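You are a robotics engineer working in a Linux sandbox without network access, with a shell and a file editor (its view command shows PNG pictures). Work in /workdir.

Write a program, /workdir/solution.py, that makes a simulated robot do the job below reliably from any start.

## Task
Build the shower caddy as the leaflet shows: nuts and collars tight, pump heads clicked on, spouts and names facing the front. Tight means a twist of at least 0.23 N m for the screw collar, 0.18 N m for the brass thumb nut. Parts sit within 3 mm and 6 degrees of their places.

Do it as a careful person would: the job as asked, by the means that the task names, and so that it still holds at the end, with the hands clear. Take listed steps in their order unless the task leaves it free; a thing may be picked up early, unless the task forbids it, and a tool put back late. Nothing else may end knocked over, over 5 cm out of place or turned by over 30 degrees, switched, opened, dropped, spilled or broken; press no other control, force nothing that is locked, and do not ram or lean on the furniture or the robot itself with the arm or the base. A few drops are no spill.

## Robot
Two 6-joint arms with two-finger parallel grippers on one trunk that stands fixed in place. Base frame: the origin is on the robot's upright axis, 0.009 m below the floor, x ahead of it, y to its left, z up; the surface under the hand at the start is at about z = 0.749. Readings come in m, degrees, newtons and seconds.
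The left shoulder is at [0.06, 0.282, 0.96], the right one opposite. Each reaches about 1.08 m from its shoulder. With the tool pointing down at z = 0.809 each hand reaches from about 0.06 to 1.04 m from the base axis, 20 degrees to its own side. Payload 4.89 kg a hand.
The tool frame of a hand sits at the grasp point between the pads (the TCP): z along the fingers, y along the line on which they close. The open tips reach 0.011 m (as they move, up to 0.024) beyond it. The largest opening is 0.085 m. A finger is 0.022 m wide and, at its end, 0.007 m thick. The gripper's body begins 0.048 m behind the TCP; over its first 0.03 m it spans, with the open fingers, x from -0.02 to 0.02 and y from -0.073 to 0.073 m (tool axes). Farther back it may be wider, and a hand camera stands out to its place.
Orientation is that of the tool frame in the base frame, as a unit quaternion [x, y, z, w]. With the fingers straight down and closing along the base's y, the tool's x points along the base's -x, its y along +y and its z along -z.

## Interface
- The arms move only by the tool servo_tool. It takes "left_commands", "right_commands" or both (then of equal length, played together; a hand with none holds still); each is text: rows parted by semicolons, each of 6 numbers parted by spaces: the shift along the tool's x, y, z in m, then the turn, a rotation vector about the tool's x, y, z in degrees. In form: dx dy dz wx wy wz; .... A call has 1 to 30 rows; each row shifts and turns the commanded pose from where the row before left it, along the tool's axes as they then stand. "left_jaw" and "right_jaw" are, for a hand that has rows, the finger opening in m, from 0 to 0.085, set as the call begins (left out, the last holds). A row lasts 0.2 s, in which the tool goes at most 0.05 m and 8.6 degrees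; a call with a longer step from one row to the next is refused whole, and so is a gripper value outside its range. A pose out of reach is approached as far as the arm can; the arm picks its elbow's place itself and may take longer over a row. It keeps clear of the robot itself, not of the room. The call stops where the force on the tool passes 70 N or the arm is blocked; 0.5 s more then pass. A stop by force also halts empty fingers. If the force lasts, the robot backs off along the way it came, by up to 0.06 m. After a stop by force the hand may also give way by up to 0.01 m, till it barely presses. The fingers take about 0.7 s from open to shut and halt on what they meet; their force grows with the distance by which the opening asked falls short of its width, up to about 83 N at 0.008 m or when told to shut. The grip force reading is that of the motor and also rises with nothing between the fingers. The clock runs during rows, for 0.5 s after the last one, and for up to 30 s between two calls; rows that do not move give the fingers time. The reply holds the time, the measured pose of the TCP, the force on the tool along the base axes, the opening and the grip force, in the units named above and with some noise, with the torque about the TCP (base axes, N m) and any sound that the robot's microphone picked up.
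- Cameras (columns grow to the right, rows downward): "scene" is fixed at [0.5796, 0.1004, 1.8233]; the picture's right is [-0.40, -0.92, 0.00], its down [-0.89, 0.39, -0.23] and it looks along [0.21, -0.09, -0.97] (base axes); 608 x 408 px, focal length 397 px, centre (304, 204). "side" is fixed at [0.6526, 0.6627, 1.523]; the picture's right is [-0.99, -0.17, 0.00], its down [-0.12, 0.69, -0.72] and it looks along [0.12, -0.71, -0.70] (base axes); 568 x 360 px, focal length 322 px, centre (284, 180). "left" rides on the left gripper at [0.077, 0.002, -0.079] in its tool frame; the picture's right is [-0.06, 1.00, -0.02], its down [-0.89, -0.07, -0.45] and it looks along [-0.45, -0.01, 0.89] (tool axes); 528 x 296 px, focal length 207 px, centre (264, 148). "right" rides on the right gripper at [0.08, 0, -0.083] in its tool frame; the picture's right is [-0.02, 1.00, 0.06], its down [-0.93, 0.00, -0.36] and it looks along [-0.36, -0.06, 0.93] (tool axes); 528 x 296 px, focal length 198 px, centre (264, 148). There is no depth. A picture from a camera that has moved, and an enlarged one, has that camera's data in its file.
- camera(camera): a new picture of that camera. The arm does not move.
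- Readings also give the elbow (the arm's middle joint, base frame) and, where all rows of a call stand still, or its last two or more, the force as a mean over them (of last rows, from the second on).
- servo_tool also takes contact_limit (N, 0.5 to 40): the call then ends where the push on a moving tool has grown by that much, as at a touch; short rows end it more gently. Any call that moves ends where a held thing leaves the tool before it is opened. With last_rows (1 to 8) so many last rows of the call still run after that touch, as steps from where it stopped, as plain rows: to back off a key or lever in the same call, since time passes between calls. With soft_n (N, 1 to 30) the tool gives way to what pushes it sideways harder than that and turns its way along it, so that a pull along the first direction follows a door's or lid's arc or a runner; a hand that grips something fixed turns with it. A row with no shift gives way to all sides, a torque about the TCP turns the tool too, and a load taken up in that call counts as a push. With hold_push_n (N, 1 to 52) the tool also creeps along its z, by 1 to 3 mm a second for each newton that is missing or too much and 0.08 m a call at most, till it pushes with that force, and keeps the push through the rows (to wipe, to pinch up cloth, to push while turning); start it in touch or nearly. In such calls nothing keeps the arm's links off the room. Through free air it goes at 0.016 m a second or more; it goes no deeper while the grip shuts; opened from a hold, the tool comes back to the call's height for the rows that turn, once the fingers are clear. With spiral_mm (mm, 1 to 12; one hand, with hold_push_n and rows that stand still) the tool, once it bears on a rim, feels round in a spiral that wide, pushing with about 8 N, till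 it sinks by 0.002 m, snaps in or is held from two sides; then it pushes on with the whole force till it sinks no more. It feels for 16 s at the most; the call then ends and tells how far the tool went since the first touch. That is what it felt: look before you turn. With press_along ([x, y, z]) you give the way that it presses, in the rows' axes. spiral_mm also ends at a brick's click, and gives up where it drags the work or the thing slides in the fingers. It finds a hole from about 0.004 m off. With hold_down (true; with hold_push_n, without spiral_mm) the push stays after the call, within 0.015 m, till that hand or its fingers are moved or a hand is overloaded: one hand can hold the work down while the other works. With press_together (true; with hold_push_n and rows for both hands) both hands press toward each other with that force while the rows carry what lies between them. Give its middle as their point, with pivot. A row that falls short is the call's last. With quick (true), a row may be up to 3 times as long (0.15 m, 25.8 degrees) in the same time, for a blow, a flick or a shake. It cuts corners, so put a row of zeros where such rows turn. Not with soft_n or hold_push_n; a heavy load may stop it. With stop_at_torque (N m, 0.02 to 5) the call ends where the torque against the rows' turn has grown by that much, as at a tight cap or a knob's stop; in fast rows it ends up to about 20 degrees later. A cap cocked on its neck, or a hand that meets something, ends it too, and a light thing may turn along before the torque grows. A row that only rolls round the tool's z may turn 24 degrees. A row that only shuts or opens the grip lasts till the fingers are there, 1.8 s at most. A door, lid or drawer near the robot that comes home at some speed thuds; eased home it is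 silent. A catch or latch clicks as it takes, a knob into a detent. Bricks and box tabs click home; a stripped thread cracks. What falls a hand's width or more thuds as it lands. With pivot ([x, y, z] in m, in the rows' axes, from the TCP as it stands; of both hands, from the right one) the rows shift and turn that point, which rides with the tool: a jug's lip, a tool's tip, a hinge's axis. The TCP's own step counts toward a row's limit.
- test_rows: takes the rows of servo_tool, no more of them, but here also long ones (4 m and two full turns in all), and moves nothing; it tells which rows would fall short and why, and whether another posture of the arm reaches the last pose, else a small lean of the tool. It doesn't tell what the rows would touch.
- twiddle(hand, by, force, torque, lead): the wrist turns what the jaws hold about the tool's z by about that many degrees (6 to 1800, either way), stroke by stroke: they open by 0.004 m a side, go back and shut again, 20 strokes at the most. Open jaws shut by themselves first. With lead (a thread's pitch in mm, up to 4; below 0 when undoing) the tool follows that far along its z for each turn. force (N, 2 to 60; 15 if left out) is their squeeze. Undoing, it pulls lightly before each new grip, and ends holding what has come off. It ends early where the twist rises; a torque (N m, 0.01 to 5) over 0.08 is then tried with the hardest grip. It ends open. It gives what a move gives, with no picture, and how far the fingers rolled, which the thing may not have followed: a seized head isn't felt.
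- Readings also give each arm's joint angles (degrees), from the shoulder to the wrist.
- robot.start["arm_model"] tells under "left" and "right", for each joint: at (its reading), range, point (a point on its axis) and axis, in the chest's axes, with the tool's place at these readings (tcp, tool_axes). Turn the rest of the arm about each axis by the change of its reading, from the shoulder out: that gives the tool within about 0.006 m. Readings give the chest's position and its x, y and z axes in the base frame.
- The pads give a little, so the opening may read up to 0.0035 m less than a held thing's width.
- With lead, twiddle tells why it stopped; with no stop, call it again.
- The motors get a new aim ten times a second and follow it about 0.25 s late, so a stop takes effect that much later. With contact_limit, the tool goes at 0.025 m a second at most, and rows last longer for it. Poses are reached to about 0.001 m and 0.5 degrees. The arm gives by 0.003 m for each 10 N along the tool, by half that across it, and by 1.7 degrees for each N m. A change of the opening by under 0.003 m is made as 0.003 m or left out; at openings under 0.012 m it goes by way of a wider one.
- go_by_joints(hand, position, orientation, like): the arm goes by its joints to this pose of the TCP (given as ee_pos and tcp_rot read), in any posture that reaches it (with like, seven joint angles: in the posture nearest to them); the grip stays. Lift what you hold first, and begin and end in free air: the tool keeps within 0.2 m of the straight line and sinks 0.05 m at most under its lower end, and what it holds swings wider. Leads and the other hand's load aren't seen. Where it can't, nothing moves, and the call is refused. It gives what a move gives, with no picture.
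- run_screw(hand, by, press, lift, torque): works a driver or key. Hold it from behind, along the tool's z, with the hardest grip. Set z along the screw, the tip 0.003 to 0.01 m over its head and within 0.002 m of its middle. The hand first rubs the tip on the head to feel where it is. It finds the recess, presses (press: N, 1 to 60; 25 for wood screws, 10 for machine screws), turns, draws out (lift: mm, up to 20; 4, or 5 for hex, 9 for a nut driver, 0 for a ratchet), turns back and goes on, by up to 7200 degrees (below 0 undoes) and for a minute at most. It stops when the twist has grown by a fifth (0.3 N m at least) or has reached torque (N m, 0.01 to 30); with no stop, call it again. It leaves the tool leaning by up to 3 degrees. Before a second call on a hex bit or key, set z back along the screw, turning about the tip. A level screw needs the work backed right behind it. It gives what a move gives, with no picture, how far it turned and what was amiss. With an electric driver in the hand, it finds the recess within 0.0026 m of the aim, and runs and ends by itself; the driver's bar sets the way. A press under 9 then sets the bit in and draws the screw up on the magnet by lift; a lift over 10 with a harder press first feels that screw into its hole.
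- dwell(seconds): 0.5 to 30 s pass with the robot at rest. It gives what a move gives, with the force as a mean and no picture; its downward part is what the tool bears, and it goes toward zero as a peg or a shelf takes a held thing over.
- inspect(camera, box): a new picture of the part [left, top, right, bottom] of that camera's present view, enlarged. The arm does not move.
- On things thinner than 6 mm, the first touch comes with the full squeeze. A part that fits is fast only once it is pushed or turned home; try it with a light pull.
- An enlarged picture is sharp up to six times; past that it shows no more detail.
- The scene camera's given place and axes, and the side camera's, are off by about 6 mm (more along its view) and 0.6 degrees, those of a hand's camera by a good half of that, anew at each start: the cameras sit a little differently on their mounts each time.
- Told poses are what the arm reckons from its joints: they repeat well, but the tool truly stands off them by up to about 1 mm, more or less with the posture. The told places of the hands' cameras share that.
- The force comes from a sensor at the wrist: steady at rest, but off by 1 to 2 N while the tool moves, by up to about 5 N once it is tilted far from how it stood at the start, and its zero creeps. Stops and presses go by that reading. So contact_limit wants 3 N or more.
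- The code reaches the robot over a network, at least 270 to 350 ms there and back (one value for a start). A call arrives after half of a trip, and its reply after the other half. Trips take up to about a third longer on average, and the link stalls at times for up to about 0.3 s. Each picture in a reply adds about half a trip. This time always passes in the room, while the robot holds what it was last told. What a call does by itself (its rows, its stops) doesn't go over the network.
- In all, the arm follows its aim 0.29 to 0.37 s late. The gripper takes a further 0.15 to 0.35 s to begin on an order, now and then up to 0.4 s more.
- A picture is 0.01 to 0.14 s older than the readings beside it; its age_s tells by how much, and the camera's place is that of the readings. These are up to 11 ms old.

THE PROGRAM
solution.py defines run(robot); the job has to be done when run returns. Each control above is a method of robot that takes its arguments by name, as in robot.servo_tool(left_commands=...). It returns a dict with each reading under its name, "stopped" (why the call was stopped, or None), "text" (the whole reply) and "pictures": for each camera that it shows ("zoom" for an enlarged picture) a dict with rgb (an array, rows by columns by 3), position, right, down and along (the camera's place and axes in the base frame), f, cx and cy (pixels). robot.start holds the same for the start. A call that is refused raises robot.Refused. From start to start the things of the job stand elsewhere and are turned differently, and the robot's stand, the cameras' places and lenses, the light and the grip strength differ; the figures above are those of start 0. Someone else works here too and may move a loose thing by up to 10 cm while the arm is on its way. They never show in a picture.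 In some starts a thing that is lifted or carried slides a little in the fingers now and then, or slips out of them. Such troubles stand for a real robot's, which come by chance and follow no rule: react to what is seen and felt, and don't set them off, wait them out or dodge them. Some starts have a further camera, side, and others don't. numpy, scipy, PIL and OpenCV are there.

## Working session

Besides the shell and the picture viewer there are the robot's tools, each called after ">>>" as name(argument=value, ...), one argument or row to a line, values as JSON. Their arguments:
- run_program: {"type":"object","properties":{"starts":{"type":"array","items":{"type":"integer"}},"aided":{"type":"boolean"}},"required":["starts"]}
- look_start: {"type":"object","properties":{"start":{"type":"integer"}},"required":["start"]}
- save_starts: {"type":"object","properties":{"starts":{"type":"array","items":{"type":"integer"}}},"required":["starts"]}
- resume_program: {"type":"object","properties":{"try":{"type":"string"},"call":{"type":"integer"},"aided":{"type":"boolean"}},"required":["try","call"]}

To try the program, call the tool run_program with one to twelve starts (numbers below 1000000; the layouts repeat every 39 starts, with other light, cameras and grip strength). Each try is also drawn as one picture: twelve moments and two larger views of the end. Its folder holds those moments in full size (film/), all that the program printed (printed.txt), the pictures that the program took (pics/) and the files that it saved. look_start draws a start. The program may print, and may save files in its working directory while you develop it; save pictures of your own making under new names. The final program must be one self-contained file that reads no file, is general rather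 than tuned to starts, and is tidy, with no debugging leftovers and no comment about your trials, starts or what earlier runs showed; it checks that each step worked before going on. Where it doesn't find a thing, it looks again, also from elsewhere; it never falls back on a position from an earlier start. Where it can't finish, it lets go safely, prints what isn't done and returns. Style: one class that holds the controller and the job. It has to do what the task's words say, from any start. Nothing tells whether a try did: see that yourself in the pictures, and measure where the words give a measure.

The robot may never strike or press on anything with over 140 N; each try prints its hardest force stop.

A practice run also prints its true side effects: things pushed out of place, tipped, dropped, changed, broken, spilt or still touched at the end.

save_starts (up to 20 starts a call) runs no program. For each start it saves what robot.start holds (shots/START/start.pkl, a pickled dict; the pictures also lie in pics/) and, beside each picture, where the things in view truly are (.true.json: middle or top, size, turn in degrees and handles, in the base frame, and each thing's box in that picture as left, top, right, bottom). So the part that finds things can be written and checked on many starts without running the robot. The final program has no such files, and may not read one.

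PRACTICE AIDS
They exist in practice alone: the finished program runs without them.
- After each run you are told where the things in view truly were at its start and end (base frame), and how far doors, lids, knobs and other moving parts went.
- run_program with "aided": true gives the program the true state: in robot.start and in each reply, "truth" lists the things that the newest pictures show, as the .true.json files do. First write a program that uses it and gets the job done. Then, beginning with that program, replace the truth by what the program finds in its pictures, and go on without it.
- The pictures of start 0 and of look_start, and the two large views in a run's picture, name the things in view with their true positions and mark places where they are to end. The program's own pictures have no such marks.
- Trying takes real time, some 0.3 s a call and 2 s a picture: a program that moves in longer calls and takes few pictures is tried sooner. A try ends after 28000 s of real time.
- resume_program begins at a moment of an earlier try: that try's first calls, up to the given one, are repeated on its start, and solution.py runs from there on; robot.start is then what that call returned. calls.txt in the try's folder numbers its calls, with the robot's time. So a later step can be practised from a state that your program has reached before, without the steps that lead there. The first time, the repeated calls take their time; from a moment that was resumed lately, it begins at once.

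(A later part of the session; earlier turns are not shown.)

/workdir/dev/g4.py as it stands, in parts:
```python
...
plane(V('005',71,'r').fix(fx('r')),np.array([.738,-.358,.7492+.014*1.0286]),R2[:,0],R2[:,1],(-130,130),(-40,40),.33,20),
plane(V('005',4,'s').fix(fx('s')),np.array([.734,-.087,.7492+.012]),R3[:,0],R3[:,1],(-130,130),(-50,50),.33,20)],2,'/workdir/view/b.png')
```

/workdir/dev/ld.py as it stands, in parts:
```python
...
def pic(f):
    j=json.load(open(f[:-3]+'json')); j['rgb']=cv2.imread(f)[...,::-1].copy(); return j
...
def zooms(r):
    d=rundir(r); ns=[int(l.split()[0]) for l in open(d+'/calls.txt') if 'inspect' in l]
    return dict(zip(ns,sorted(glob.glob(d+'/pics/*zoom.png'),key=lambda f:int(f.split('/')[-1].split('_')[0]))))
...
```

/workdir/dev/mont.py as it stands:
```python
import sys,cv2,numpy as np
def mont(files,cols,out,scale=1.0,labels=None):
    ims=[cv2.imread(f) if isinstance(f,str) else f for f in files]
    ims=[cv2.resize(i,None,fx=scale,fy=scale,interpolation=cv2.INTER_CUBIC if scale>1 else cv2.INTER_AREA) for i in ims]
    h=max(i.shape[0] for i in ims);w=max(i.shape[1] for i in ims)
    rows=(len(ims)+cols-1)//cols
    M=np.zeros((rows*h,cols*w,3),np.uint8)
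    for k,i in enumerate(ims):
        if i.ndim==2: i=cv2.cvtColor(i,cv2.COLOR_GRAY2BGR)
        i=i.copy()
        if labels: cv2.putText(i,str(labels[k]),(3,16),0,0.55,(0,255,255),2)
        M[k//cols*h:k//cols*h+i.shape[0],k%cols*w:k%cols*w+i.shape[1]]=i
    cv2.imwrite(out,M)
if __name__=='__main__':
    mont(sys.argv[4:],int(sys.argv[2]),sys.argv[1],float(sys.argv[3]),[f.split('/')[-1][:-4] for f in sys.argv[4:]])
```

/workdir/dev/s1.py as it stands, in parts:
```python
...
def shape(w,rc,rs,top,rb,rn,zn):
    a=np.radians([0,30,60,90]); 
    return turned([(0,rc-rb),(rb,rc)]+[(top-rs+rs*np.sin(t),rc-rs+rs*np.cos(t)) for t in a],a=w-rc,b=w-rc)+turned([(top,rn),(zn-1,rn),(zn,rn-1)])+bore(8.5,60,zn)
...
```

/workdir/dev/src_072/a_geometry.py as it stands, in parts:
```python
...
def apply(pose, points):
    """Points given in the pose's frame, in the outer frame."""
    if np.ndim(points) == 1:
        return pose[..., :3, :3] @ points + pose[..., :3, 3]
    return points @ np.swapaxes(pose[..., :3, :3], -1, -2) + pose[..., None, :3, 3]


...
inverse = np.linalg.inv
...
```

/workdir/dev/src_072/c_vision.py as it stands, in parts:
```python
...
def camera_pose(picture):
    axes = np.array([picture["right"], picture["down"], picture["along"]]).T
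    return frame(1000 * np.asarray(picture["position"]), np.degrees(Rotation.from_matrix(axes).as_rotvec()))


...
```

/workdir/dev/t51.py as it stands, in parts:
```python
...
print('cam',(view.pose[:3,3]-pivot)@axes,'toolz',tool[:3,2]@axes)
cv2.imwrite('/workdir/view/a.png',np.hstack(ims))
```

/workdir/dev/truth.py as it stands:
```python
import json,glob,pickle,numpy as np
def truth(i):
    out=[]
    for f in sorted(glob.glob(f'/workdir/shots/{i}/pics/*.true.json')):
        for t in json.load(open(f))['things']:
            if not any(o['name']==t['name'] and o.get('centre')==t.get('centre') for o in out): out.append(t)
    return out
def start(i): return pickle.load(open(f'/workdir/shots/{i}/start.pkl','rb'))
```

>>> run_program(
  starts=[269,271,273,274,275],
)

```text
start 269: the program ran to its end; ended at 1875 s after 812 calls; force stops 0; side effects: none; picture: runs/072_start269/film.png
truly, at the start (base frame, m): caddy base middle [0.87, -0.04, 0.81], turned -113.0 degrees; green caddy bottle middle [0.926, 0.154, 0.806], turned 117.0 degrees; dip tube pump middle [0.818, -0.256, 0.825], turned 129.0 degrees; green name plate middle [0.746, -0.257, 0.764], turned 69.0 degrees; orange caddy bottle middle [0.873, 0.44, 0.806], turned 3.0 degrees; dip tube pump middle [0.81, -0.311, 0.825], turned 131.0 degrees; orange name plate middle [0.686, -0.414, 0.764], turned 69.0 degrees; pink caddy bottle middle [0.867, 0.234, 0.806], turned -177.0 degrees; dip tube pump middle [0.801, -0.366, 0.825], turned 156.0 degrees; pink name plate middle [0.716, -0.335, 0.764], turned 69.0 degrees; lock plate middle [0.718, -0.02, 0.759], turned -85.0 degrees; white drip tray middle [0.627, -0.135, 0.753], turned -99.0 degrees; screw collar middle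 [0.746, 0.427, 0.751], turned -108.0 degrees; pump head middle [0.676, 0.169, 0.754], turned -72.0 degrees; screw collar middle [0.747, 0.285, 0.751], turned -22.0 degrees; pump head middle [0.815, 0.284, 0.754], turned -65.0 degrees
truly, at the end (base frame, m): caddy base middle [0.855, -0.038, 0.81], turned -93.0 degrees; green caddy bottle middle [0.887, 0.032, 0.813], turned 88.0 degrees; dip tube pump middle [0.887, 0.032, 0.841], turned 160.0 degrees; green name plate middle [0.8, 0.036, 0.765], turned -93.0 degrees; orange caddy bottle middle [0.884, -0.039, 0.813], turned -3.0 degrees; dip tube pump middle [0.884, -0.039, 0.841], turned 146.0 degrees; orange name plate middle [0.797, -0.035, 0.765], turned -92.0 degrees; pink caddy bottle middle [0.88, -0.11, 0.813], turned 177.0 degrees; dip tube pump middle [0.88, -0.11, 0.841], turned -174.0 degrees; pink name plate middle [0.793, -0.105, 0.765], turned -92.0 degrees; lock plate middle [0.884, -0.039, 0.854], turned 87.0 degrees; white drip tray middle [0.83, -0.037, 0.76], turned -92.0 degrees; screw collar middle [0.887, 0.032, 0.874], turned 175.0 degrees; pump head middle [0.864, -0.109, 0.911], turned -93.0 degrees; screw collar middle [0.884, -0.039, 0.874], turned -127.0 degrees; pump head middle [0.871, 0.032, 0.911], turned -92.0 degrees
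Mishap: the name was not gripped: it is not between the fingers
The caddy is built.

start 271: the program ran to its end; ended at 1561 s after 666 calls; force stops 0; side effects: none; picture: runs/072_start271/film.png
truly, at the start (base frame, m): caddy base middle [0.903, 0.062, 0.805], turned -92.0 degrees; green caddy bottle middle [0.914, 0.411, 0.801], turned 84.0 degrees; dip tube pump middle [0.872, -0.152, 0.82], turned 91.0 degrees; green name plate middle [0.737, -0.298, 0.759], turned 90.0 degrees; orange caddy bottle middle [0.867, 0.55, 0.801], turned -16.0 degrees; dip tube pump middle [0.884, -0.207, 0.82], turned 113.0 degrees; orange name plate middle [0.738, -0.382, 0.759], turned 90.0 degrees; pink caddy bottle middle [0.956, 0.289, 0.801], turned 57.0 degrees; dip tube pump middle [0.894, -0.262, 0.82], turned 33.0 degrees; pink name plate middle [0.737, -0.214, 0.759], turned 90.0 degrees; lock plate middle [0.716, 0.048, 0.755], turned -101.0 degrees; white drip tray middle [0.626, 0.013, 0.748], turned -92.0 degrees; screw collar middle [0.744, 0.25, 0.746], turned -107.0 degrees; pump head middle [0.625, 0.202, 0.749], turned -4.0 degrees; screw collar middle [0.793, 0.393, 0.746], turned -83.0 degrees; pump head middle [0.636, 0.292, 0.749], turned -83.0 degrees
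truly, at the end (base frame, m): caddy base middle [0.853, 0.06, 0.805], turned -92.0 degrees; green caddy bottle middle [0.885, 0.13, 0.808], turned 86.0 degrees; dip tube pump middle [0.885, 0.13, 0.836], turned 105.0 degrees; green name plate middle [0.798, 0.133, 0.76], turned -93.0 degrees; orange caddy bottle middle [0.881, 0.058, 0.808], turned -3.0 degrees; dip tube pump middle [0.881, 0.058, 0.836], turned 106.0 degrees; orange name plate middle [0.794, 0.063, 0.76], turned -92.0 degrees; pink caddy bottle middle [0.878, -0.012, 0.808], turned 88.0 degrees; dip tube pump middle [0.878, -0.011, 0.836], turned 94.0 degrees; pink name plate middle [0.791, -0.008, 0.76], turned -92.0 degrees; lock plate middle [0.881, 0.059, 0.849], turned -92.0 degrees; white drip tray middle [0.828, 0.06, 0.755], turned -92.0 degrees; screw collar middle [0.878, -0.012, 0.869], turned 42.0 degrees; pump head middle [0.862, -0.011, 0.906], turned -93.0 degrees; screw collar middle [0.885, 0.13, 0.869], turned 118.0 degrees; pump head middle [0.865, 0.058, 0.907], turned -92.0 degrees
Mishap: the collar was not gripped: it is not between the fingers
The caddy is built.

start 273: the program ran to its end; ended at 774 s after 396 calls; force stops 0; side effects: none; picture: runs/072_start273/film.png
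truly, at the start (base frame, m): caddy base middle [0.898, -0.05, 0.816], turned -103.0 degrees; green caddy bottle middle [0.801, 0.374, 0.813], turned 141.0 degrees; dip tube pump middle [0.847, -0.282, 0.832], turned -121.0 degrees; green name plate middle [0.738, -0.358, 0.77], turned -71.0 degrees; orange caddy bottle middle [0.825, 0.216, 0.813], turned -49.0 degrees; dip tube pump middle [0.869, -0.334, 0.832], turned 146.0 degrees; orange name plate middle [0.765, -0.439, 0.77], turned -71.0 degrees; pink caddy bottle middle [0.96, 0.333, 0.813], turned -91.0 degrees; dip tube pump middle [0.891, -0.386, 0.832], turned 96.0 degrees; pink name plate middle [0.711, -0.277, 0.77], turned 109.0 degrees; lock plate middle [0.734, -0.087, 0.764], turned -81.0 degrees; white drip tray middle [0.635, -0.028, 0.758], turned -95.0 degrees; screw collar middle [0.727, 0.182, 0.757], turned -94.0 degrees; pump head middle [0.665, 0.134, 0.759], turned -39.0 degrees; screw collar middle [0.655, -0.388, 0.757], turned -75.0 degrees; pump head middle [0.659, 0.233, 0.759], turned -88.0 degrees
truly, at the end (base frame, m): caddy base middle [0.862, -0.019, 0.816], turned -90.0 degrees; green caddy bottle middle [0.891, 0.053, 0.82], turned 179.0 degrees; dip tube pump middle [0.847, -0.282, 0.832], turned -121.0 degrees; green name plate middle [0.738, -0.358, 0.77], turned -71.0 degrees; orange caddy bottle middle [0.891, -0.019, 0.82], turned -2.0 degrees; dip tube pump middle [0.869, -0.334, 0.832], turned 146.0 degrees; orange name plate middle [0.765, -0.439, 0.77], turned -71.0 degrees; pink caddy bottle middle [0.89, -0.091, 0.82], turned -90.0 degrees; dip tube pump middle [0.891, -0.386, 0.832], turned 96.0 degrees; pink name plate middle [0.711, -0.277, 0.77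], turned 109.0 degrees; lock plate middle [0.89, -0.018, 0.861], turned 89.0 degrees; white drip tray middle [0.836, -0.019, 0.766], turned -90.0 degrees; screw collar middle [0.727, 0.182, 0.757], turned -94.0 degrees; pump head middle [0.665, 0.134, 0.759], turned -39.0 degrees; screw collar middle [0.655, -0.388, 0.757], turned -75.0 degrees; pump head middle [0.659, 0.233, 0.759], turned -88.0 degrees
Mishap: the nut has slipped out of the fingers
Mishap: no hand can get at the nut
Mishap: no hand can get at the nut
Mishap: no hand can get at the nut
Mishap: no hand can get at the nut
Mishap: no hand can get at the nut
Not done: nut, pump, pump, pump, collar, collar, collar, head, head, head, green name, orange name, pink name

start 274: the program ran to its end; ended at 2227 s after 980 calls; force stops 0; side effects: none; picture: runs/072_start274/film.png
truly, at the start (base frame, m): caddy base middle [0.853, -0.026, 0.796], turned -79.0 degrees; green caddy bottle middle [0.888, 0.196, 0.793], turned -168.0 degrees; dip tube pump middle [0.841, -0.292, 0.811], turned 19.0 degrees; green name plate middle [0.699, -0.241, 0.751], turned -109.0 degrees; orange caddy bottle middle [0.973, 0.316, 0.793], turned 60.0 degrees; dip tube pump middle [0.801, -0.329, 0.811], turned 1.0 degrees; orange name plate middle [0.644, -0.397, 0.751], turned -109.0 degrees; pink caddy bottle middle [0.845, 0.292, 0.793], turned -79.0 degrees; dip tube pump middle [0.76, -0.367, 0.811], turned 175.0 degrees; pink name plate middle [0.667, -0.331, 0.751], turned 72.0 degrees; lock plate middle [0.723, 0.028, 0.746], turned -86.0 degrees; white drip tray middle [0.635, 0.064, 0.741], turned -89.0 degrees; screw collar middle [0.781, 0.249, 0.739], turned -102.0 degrees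; pump head middle [0.651, 0.234, 0.741], turned -82.0 degrees; screw collar middle [0.752, 0.318, 0.739], turned -107.0 degrees; pump head middle [0.686, 0.343, 0.741], turned -140.0 degrees
truly, at the end (base frame, m): caddy base middle [0.853, -0.026, 0.796], turned -79.0 degrees; green caddy bottle middle [0.867, 0.047, 0.8], turned -170.0 degrees; dip tube pump middle [0.867, 0.048, 0.827], turned 27.0 degrees; green name plate middle [0.782, 0.03, 0.752], turned -79.0 degrees; orange caddy bottle middle [0.881, -0.021, 0.8], turned 101.0 degrees; dip tube pump middle [0.88, -0.021, 0.827], turned 32.0 degrees; orange name plate middle [0.794, -0.038, 0.76], turned -68.0 degrees; pink caddy bottle middle [0.893, -0.09, 0.8], turned -79.0 degrees; dip tube pump middle [0.894, -0.09, 0.827], turned -144.0 degrees; pink name plate middle [0.81, -0.106, 0.752], turned -79.0 degrees; lock plate middle [0.88, -0.021, 0.84], turned 102.0 degrees; white drip tray middle [0.829, -0.032, 0.747], turned -79.0 degrees; screw collar middle [0.893, -0.09, 0.859], turned -43.0 degrees; pump head middle [0.878, -0.093, 0.896], turned -79.0 degrees; screw collar middle [0.881, -0.021, 0.859], turned 90.0 degrees; pump head middle [0.865, -0.024, 0.896], turned -78.0 degrees
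Mishap: the pump has slipped out of the fingers
Mishap: the collar has slipped out of the fingers
Mishap: the name has slipped out of the fingers
Mishap: no name is to be seen
Mishap: no name is to be seen
Mishap: no name is to be seen
Mishap: no name is to be seen
Mishap: no name is to be seen
Mishap: no name is to be seen
Not done: orange name

start 275: the program ran to its end; ended at 1719 s after 773 calls; force stops 0; side effects: none; picture: runs/072_start275/film.png
truly, at the start (base frame, m): caddy base middle [0.846, 0.013, 0.796], turned -81.0 degrees; green caddy bottle middle [0.954, 0.302, 0.792], turned -160.0 degrees; dip tube pump middle [0.908, -0.254, 0.81], turned -39.0 degrees; green name plate middle [0.775, -0.343, 0.752], turned 81.0 degrees; orange caddy bottle middle [0.846, 0.362, 0.792], turned 102.0 degrees; dip tube pump middle [0.939, -0.296, 0.81], turned -123.0 degrees; orange name plate middle [0.787, -0.264, 0.752], turned 81.0 degrees; pink caddy bottle middle [0.876, 0.251, 0.792], turned 3.0 degrees; dip tube pump middle [0.971, -0.339, 0.81], turned -9.0 degrees; pink name plate middle [0.799, -0.185, 0.752], turned 82.0 degrees; lock plate middle [0.653, 0.053, 0.748], turned -102.0 degrees; white drip tray middle [0.728, 0.034, 0.742], turned 90.0 degrees; screw collar middle [0.66, 0.31, 0.74], turned 59.0 degrees; pump head middle [0.682, 0.222, 0.743], turned -71.0 degrees; screw collar middle [0.814, 0.239, 0.74], turned -64.0 degrees; pump head middle [0.747, 0.212, 0.743], turned 91.0 degrees
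truly, at the end (base frame, m): caddy base middle [0.847, 0.012, 0.796], turned -81.0 degrees; green caddy bottle middle [0.863, 0.082, 0.799], turned 99.0 degrees; dip tube pump middle [0.864, 0.082, 0.825], turned -5.0 degrees; green name plate middle [0.782, 0.07, 0.753], turned -81.0 degrees; orange caddy bottle middle [0.874, 0.016, 0.799], turned 97.0 degrees; dip tube pump middle [0.874, 0.016, 0.825], turned -135.0 degrees; orange name plate middle [0.792, 0.004, 0.753], turned -81.0 degrees; pink caddy bottle middle [0.884, -0.051, 0.799], turned 7.0 degrees; dip tube pump middle [0.884, -0.051, 0.825], turned 19.0 degrees; pink name plate middle [0.802, -0.063, 0.753], turned -81.0 degrees; lock plate middle [0.875, 0.015, 0.838], turned -81.0 degrees; white drip tray middle [0.824, 0.008, 0.749], turned 98.0 degrees; screw collar middle [0.863, 0.082, 0.857], turned 52.0 degrees; pump head middle [0.859, 0.013, 0.893], turned -80.0 degrees; screw collar middle [0.884, -0.051, 0.857], turned -93.0 degrees; pump head middle [0.869, -0.053, 0.892], turned -81.0 degrees
Mishap: the bottle has slipped out of the fingers
Mishap: the bottle has slipped out of the fingers
The caddy is built.
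```

View /workdir/runs/072_start273/film.png

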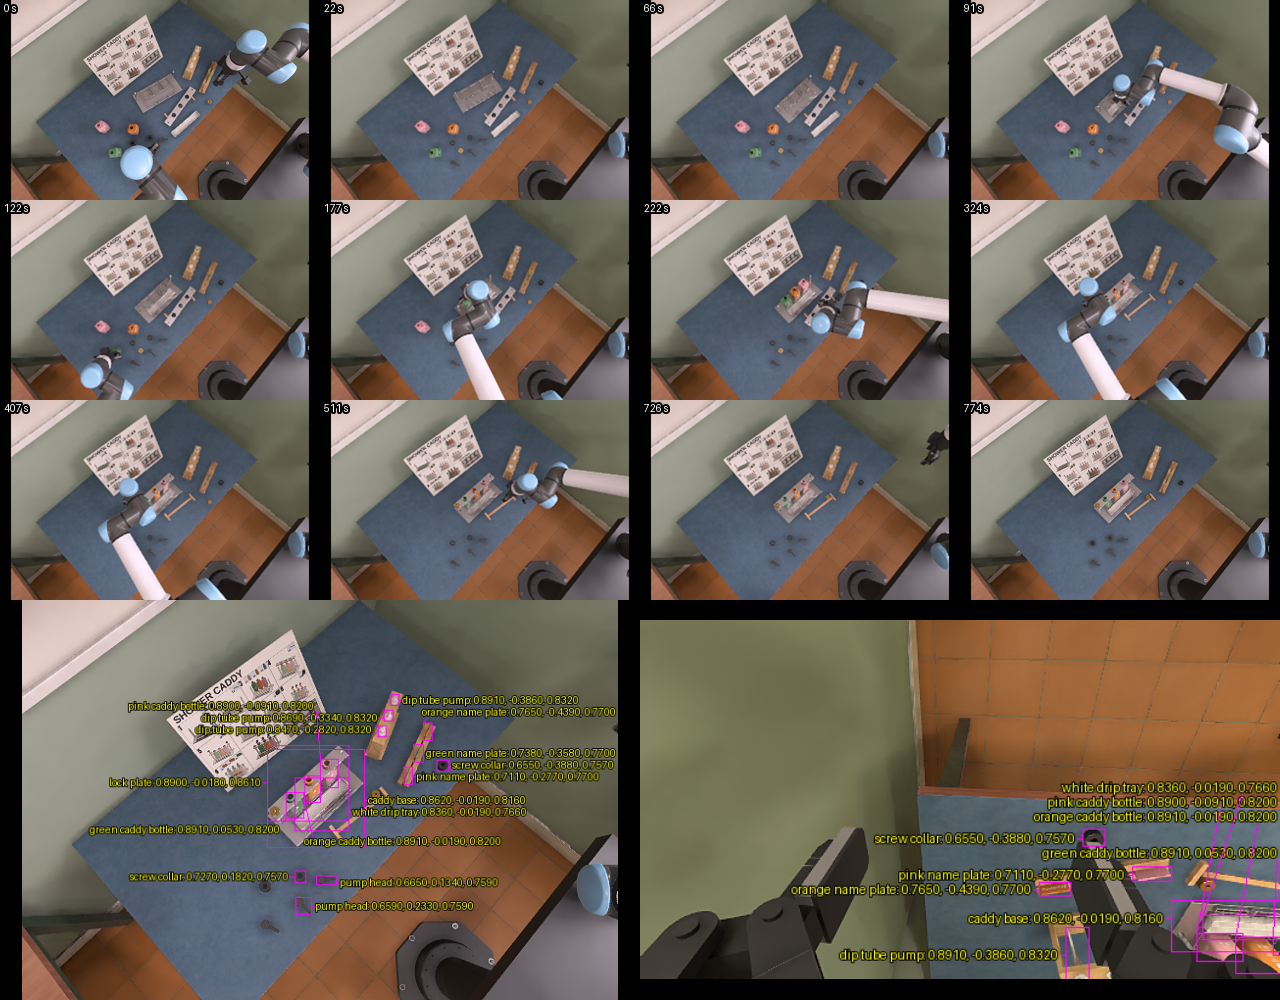

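View /workdir/runs/072_start274/film.png

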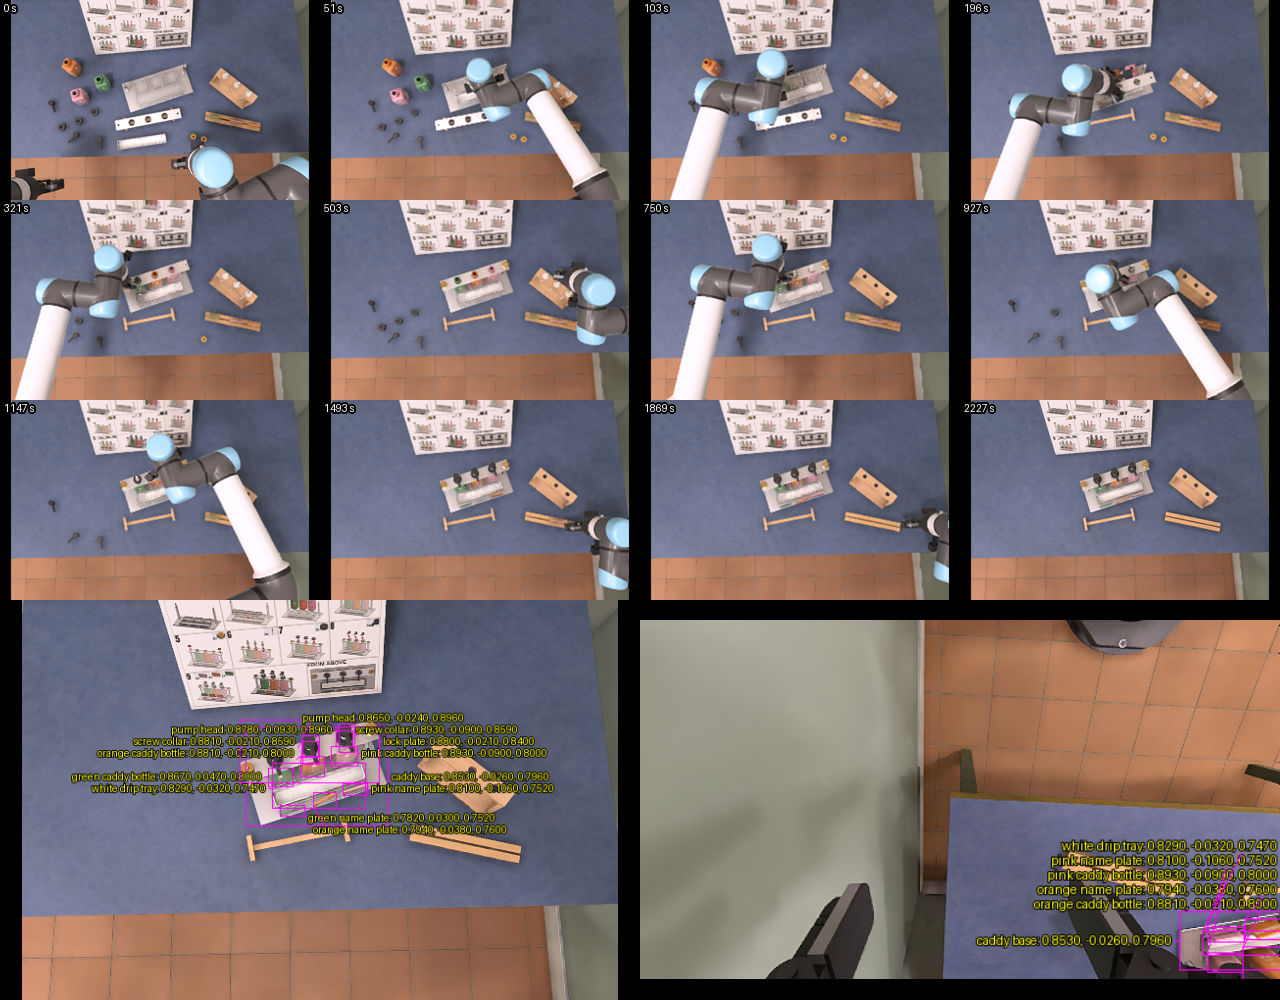

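```bash
cd /workdir; tail -50 runs/072_start273/calls.txt | cut -c1-150; ls runs/072_start273/pics | tail -20; ls runs/072_start273/film; cat dev/ld.py
```

```text
347 667.1 s servo_tool
348 667.5 s inspect
349 668.2 s inspect
350 668.9 s inspect
351 669.6 s inspect
352 687.6 s servo_tool
353 688.1 s inspect
354 690.2 s servo_tool
355 690.7 s inspect
356 701.9 s servo_tool
357 703.6 s servo_tool
358 707.9 s servo_tool
359 708.4 s inspect
360 709.1 s inspect
361 709.8 s inspect
362 710.5 s inspect
363 711.2 s inspect
364 711.9 s inspect
365 712.6 s inspect
366 713.2 s inspect
367 717.0 s servo_tool
368 717.5 s inspect
369 718.2 s inspect
370 718.9 s inspect
371 719.6 s inspect
372 720.3 s inspect
373 721.1 s inspect
374 721.8 s inspect
375 722.5 s inspect
376 726.0 s servo_tool
377 726.5 s inspect
378 727.2 s inspect
379 727.9 s inspect
380 728.6 s inspect
381 729.4 s inspect
382 730.1 s inspect
383 730.8 s inspect
384 731.5 s inspect
385 734.2 s servo_tool
386 734.6 s inspect
387 735.3 s inspect
388 736.0 s inspect
389 736.8 s inspect
390 754.5 s servo_tool
391 755.0 s inspect
392 757.1 s servo_tool
393 757.5 s inspect
394 766.6 s servo_tool
395 768.3 s servo_tool
396 774.2 s servo_tool
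429_zoom.json
429_zoom.png
430_zoom.json
430_zoom.png
431_zoom.json
431_zoom.png
432_zoom.json
432_zoom.png
434_zoom.json
434_zoom.png
435_zoom.json
435_zoom.png
436_zoom.json
436_zoom.png
437_zoom.json
437_zoom.png
439_zoom.json
439_zoom.png
441_zoom.json
441_zoom.png
00_0s.png
01_22s.png
02_66s.png
03_91s.png
04_122s.png
05_177s.png
06_222s.png
07_324s.png
08_407s.png
09_511s.png
10_726s.png
11_774s.png
import os; os.environ['OMP_NUM_THREADS']=os.environ['OPENBLAS_NUM_THREADS']='1'
import json,glob,sys,re,pickle,time
sys.path.insert(0,'/workdir/dev')
_src=''.join(open(f).read() for f in sorted(glob.glob('/workdir/src/*.py'))); open('/tmp/all.py','w').write(_src); exec(compile(_src,'/tmp/all.py','exec')); cv2.setNumThreads(0)
from truth import truth,start
from mont import mont
np.set_printoptions(precision=2,suppress=True,linewidth=170)
def pic(f):
    j=json.load(open(f[:-3]+'json')); j['rgb']=cv2.imread(f)[...,::-1].copy(); return j
def stitched(fs):
    p=[pic(f) for f in fs]; a=[q['rgb'] for q in p]
    return dict(p[0],rgb=np.vstack([np.hstack(a[:2]),np.hstack(a[2:])]))
def toolpose(r,h): return frame(1000*np.array(r[h+'_ee_pos']),Rotation.from_quat(r[h+'_tcp_rot']).as_rotvec(degrees=True))
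def mount(i,h): s=start(i); return inverse(toolpose(s,h))@camera_pose(s['pictures'][h])
def survey_pics(i):
    fs=sorted(glob.glob(f'/workdir/runs/012_start{i}/pics/*zoom.png'))
    return [(c,stitched(fs[4*k:4*k+4])) for k,c in enumerate(['left','right']*3+['scene'])]
def show(v,sets,k=1.,gam=.42):
    im=cv2.resize((255*v.light[...,::-1]**gam).clip(0,255).astype('u1'),None,fx=k,fy=k,interpolation=cv2.INTER_CUBIC)
    for P,c in zip(sets,itertools.cycle([(0,0,255),(0,255,0),(255,0,255),(0,255,255)])):
        for u in project(v,P):
            if abs(u).max()<3000: cv2.circle(im,tuple(np.round(((u+.5)*k-.5)*16).astype(int)),10,c,-1,cv2.LINE_AA,4)
    return im
def rundir(r): return '/workdir/runs/'+r.replace('_','_start',1)
def zooms(r):
    d=rundir(r); ns=[int(l.split()[0]) for l in open(d+'/calls.txt') if 'inspect' in l]
    return dict(zip(ns,sorted(glob.glob(d+'/pics/*zoom.png'),key=lambda f:int(f.split('/')[-1].split('_')[0]))))
def state(r,tag):
    c=CaddyBuilder(Record(start=start(int(r.split('_')[1])%39))); d=rundir(r); c.floor=pickle.load(open(d+'/ov/first.pkl','rb'))['floor']
    vars(c).update(pickle.load(open(d+'/ov/%s.pkl'%('%04d'%tag if isinstance(tag,int) else tag),'rb')))
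    if not isinstance(c.lost,list): c.lost=[] if c.lost is None else [Record(name='',spot=c.lost)]
    for t in c.things: vars(t).update({k:v for k,v in vars(c.new_thing(t.name,t.colour)).items() if k not in ('pose','seat','checked','fast','astray') or not hasattr(t,k)})
    if not isinstance(c.cast['scene'],Record):
        f=d+'/ov/cast.pkl'
        if not os.path.exists(f): c.cast={}; first_views(r,c); pickle.dump((c.cast,c.wood),open(f,'wb'))
        c.cast,c.wood=pickle.load(open(f,'rb'))
    return c
def moment(r,n):
    """builder state and view of close-up call n"""
    c=state(r,n); p=pic(zooms(r)[n]); h=min(HANDS,key=lambda h:length(c.tool(h)[:3,3]-camera_pose(p)[:3,3]))
    return c,c.develop(h,p)
def events(r,pat): return [(int(m[0]),m[1]) for m in re.findall(r'#(\d+) (%s.*)'%pat,open(rundir(r)+'/log.txt').read())]
def over(v,items,k=1.5,txt=''):
    im=show(v,[apply(P,seen_edges(v,t.shape,P,v.blockers+o,5)[:,:3]) for t,P,o in items],k); cv2.putText(im,txt,(4,20),0,.7,(0,255,255),2); return im
def first_views(r,c):
    fs=list(zooms(r).values())[:28]; ps=[(cam,stitched(fs[4*k:4*k+4])) for k,cam in enumerate(['left','right']*3+['scene'])]
    return [c.develop(*p) for p in ps[-1:]+ps[:-1]]
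def review_views(r,n):
    """state before the review that began after call n, and its survey"""
    c=state(r,'pre%04d'%n); z=zooms(r); fs=[z[k] for k in sorted(z) if k>n][:28]
    for h in HANDS: c.reading[h+'_finger_gap']=.085
    ps=[(cam,stitched(fs[4*k:4*k+4])) for k,cam in enumerate(['left','right']*3+['scene'])]
    return c,[c.develop(*p) for p in ps[-1:]+ps[:-1]]
def crop(v,point,half,items=(),out=330,txt=''):
    u=project(v,np.array(point,float)); h=half/pixel_size(v,np.array(point,float)); k=out/2/h
    M=np.array([[k,0,out/2-k*u[0]],[0,k,out/2-k*u[1]]]); im=cv2.warpAffine((255*v.light[...,::-1]**.45).clip(0,255).astype('u1'),M,(out,out),flags=cv2.INTER_CUBIC)
    for (t,P),col in zip(items,itertools.cycle([(0,0,255),(0,200,0),(255,0,255)])):
        for q in project(v,apply(P,seen_edges(v,t.shape,P,v.blockers,4/k*1.2)[:,:3]))@M[:,:2].T+M[:,2]: cv2.circle(im,tuple(np.round(q*16).astype(int)),8,col,-1,cv2.LINE_AA,4)
    cv2.putText(im,txt,(4,16),0,.5,(0,255,255),1); return im
```

```bash
cd /workdir/dev; cat mont.py; cat > t72.py <<'E'
from ld import *
def near(r,point,lo,hi,n=12,half=60):
    z=zooms(r); out=[]
    for k in sorted(z):
        if not lo<=k<=hi: continue
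        p=pic(z[k]); C=camera_pose(p); q=apply(inverse(C),np.array(point,float)); u=np.array([p['cx'],p['cy']])+p['f']*q[:2]/q[2]
        H,W=p['rgb'].shape[:2]
        if q[2]>0 and 0<u[0]<W and 0<u[1]<H:
            h=half*p['f']/q[2]; s=420/2/h
            im=cv2.warpAffine(p['rgb'][...,::-1],np.array([[s,0,210-s*u[0]],[0,s,210-s*u[1]]]),(420,420),flags=cv2.INTER_CUBIC)
            cv2.putText(im,f'{k} d{q[2]:.0f}',(4,16),0,.6,(0,255,255),2); out.append((q[2]/p['f'],k,im))
    out=sorted(sorted(out,key=lambda o:o[0])[:n],key=lambda o:o[1]); ims=[o[2] for o in out]
    while len(ims)%4: ims.append(0*ims[0])
    return np.vstack([np.hstack(ims[i:i+4]) for i in range(0,len(ims),4)])
if __name__=='__main__':
    cv2.imwrite('/workdir/view/a.png',near('072_273',(760,-170,755),250,396,8,80))
    cv2.imwrite('/workdir/view/b.png',near('072_274',(794,-38,760),700,980,12,50))
E
python3 t72.py; grep -n -v inspect ../runs/072_start274/calls.txt | awk '$2>1780' | cut -d: -f2 | tr '\n' ';' | sed 's/ s servo_tool//g'
```

```text
import sys,cv2,numpy as np
def mont(files,cols,out,scale=1.0,labels=None):
    ims=[cv2.imread(f) if isinstance(f,str) else f for f in files]
    ims=[cv2.resize(i,None,fx=scale,fy=scale,interpolation=cv2.INTER_CUBIC if scale>1 else cv2.INTER_AREA) for i in ims]
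    h=max(i.shape[0] for i in ims);w=max(i.shape[1] for i in ims)
    rows=(len(ims)+cols-1)//cols
    M=np.zeros((rows*h,cols*w,3),np.uint8)
    for k,i in enumerate(ims):
        if i.ndim==2: i=cv2.cvtColor(i,cv2.COLOR_GRAY2BGR)
        i=i.copy()
        if labels: cv2.putText(i,str(labels[k]),(3,16),0,0.55,(0,255,255),2)
        M[k//cols*h:k//cols*h+i.shape[0],k%cols*w:k%cols*w+i.shape[1]]=i
    cv2.imwrite(out,M)
if __name__=='__main__':
    mont(sys.argv[4:],int(sys.argv[2]),sys.argv[1],float(sys.argv[3]),[f.split('/')[-1][:-4] for f in sys.argv[4:]])
791 1780.7;792 1785.9;801 1795.4;810 1804.6;819 1813.0;824 1832.5;826 1835.3;828 1869.0;830 1871.7;832 1876.1;833 1877.8;834 1882.1;843 1891.6;852 1900.8;861 1909.0;866 1927.3;868 1929.9;870 1963.8;872 1966.4;874 1970.9;875 1972.7;876 1977.1;885 1986.4;894 1995.4;903 2003.7;908 2021.5;910 2024.0;912 2030.5;914 2033.1;916 2045.5;918 2048.1;920 2081.7;922 2084.5;924 2088.7;925 2090.4;926 2094.8;935 2104.2;944 2113.3;953 2121.7;958 2141.3;960 2143.9;962 2150.3;964 2153.0;966 2160.0;968 2162.7;970 2176.2;972 2178.7;974 2212.5;976 2215.3;978 2220.1;979 2221.8;980 2226.7;
```

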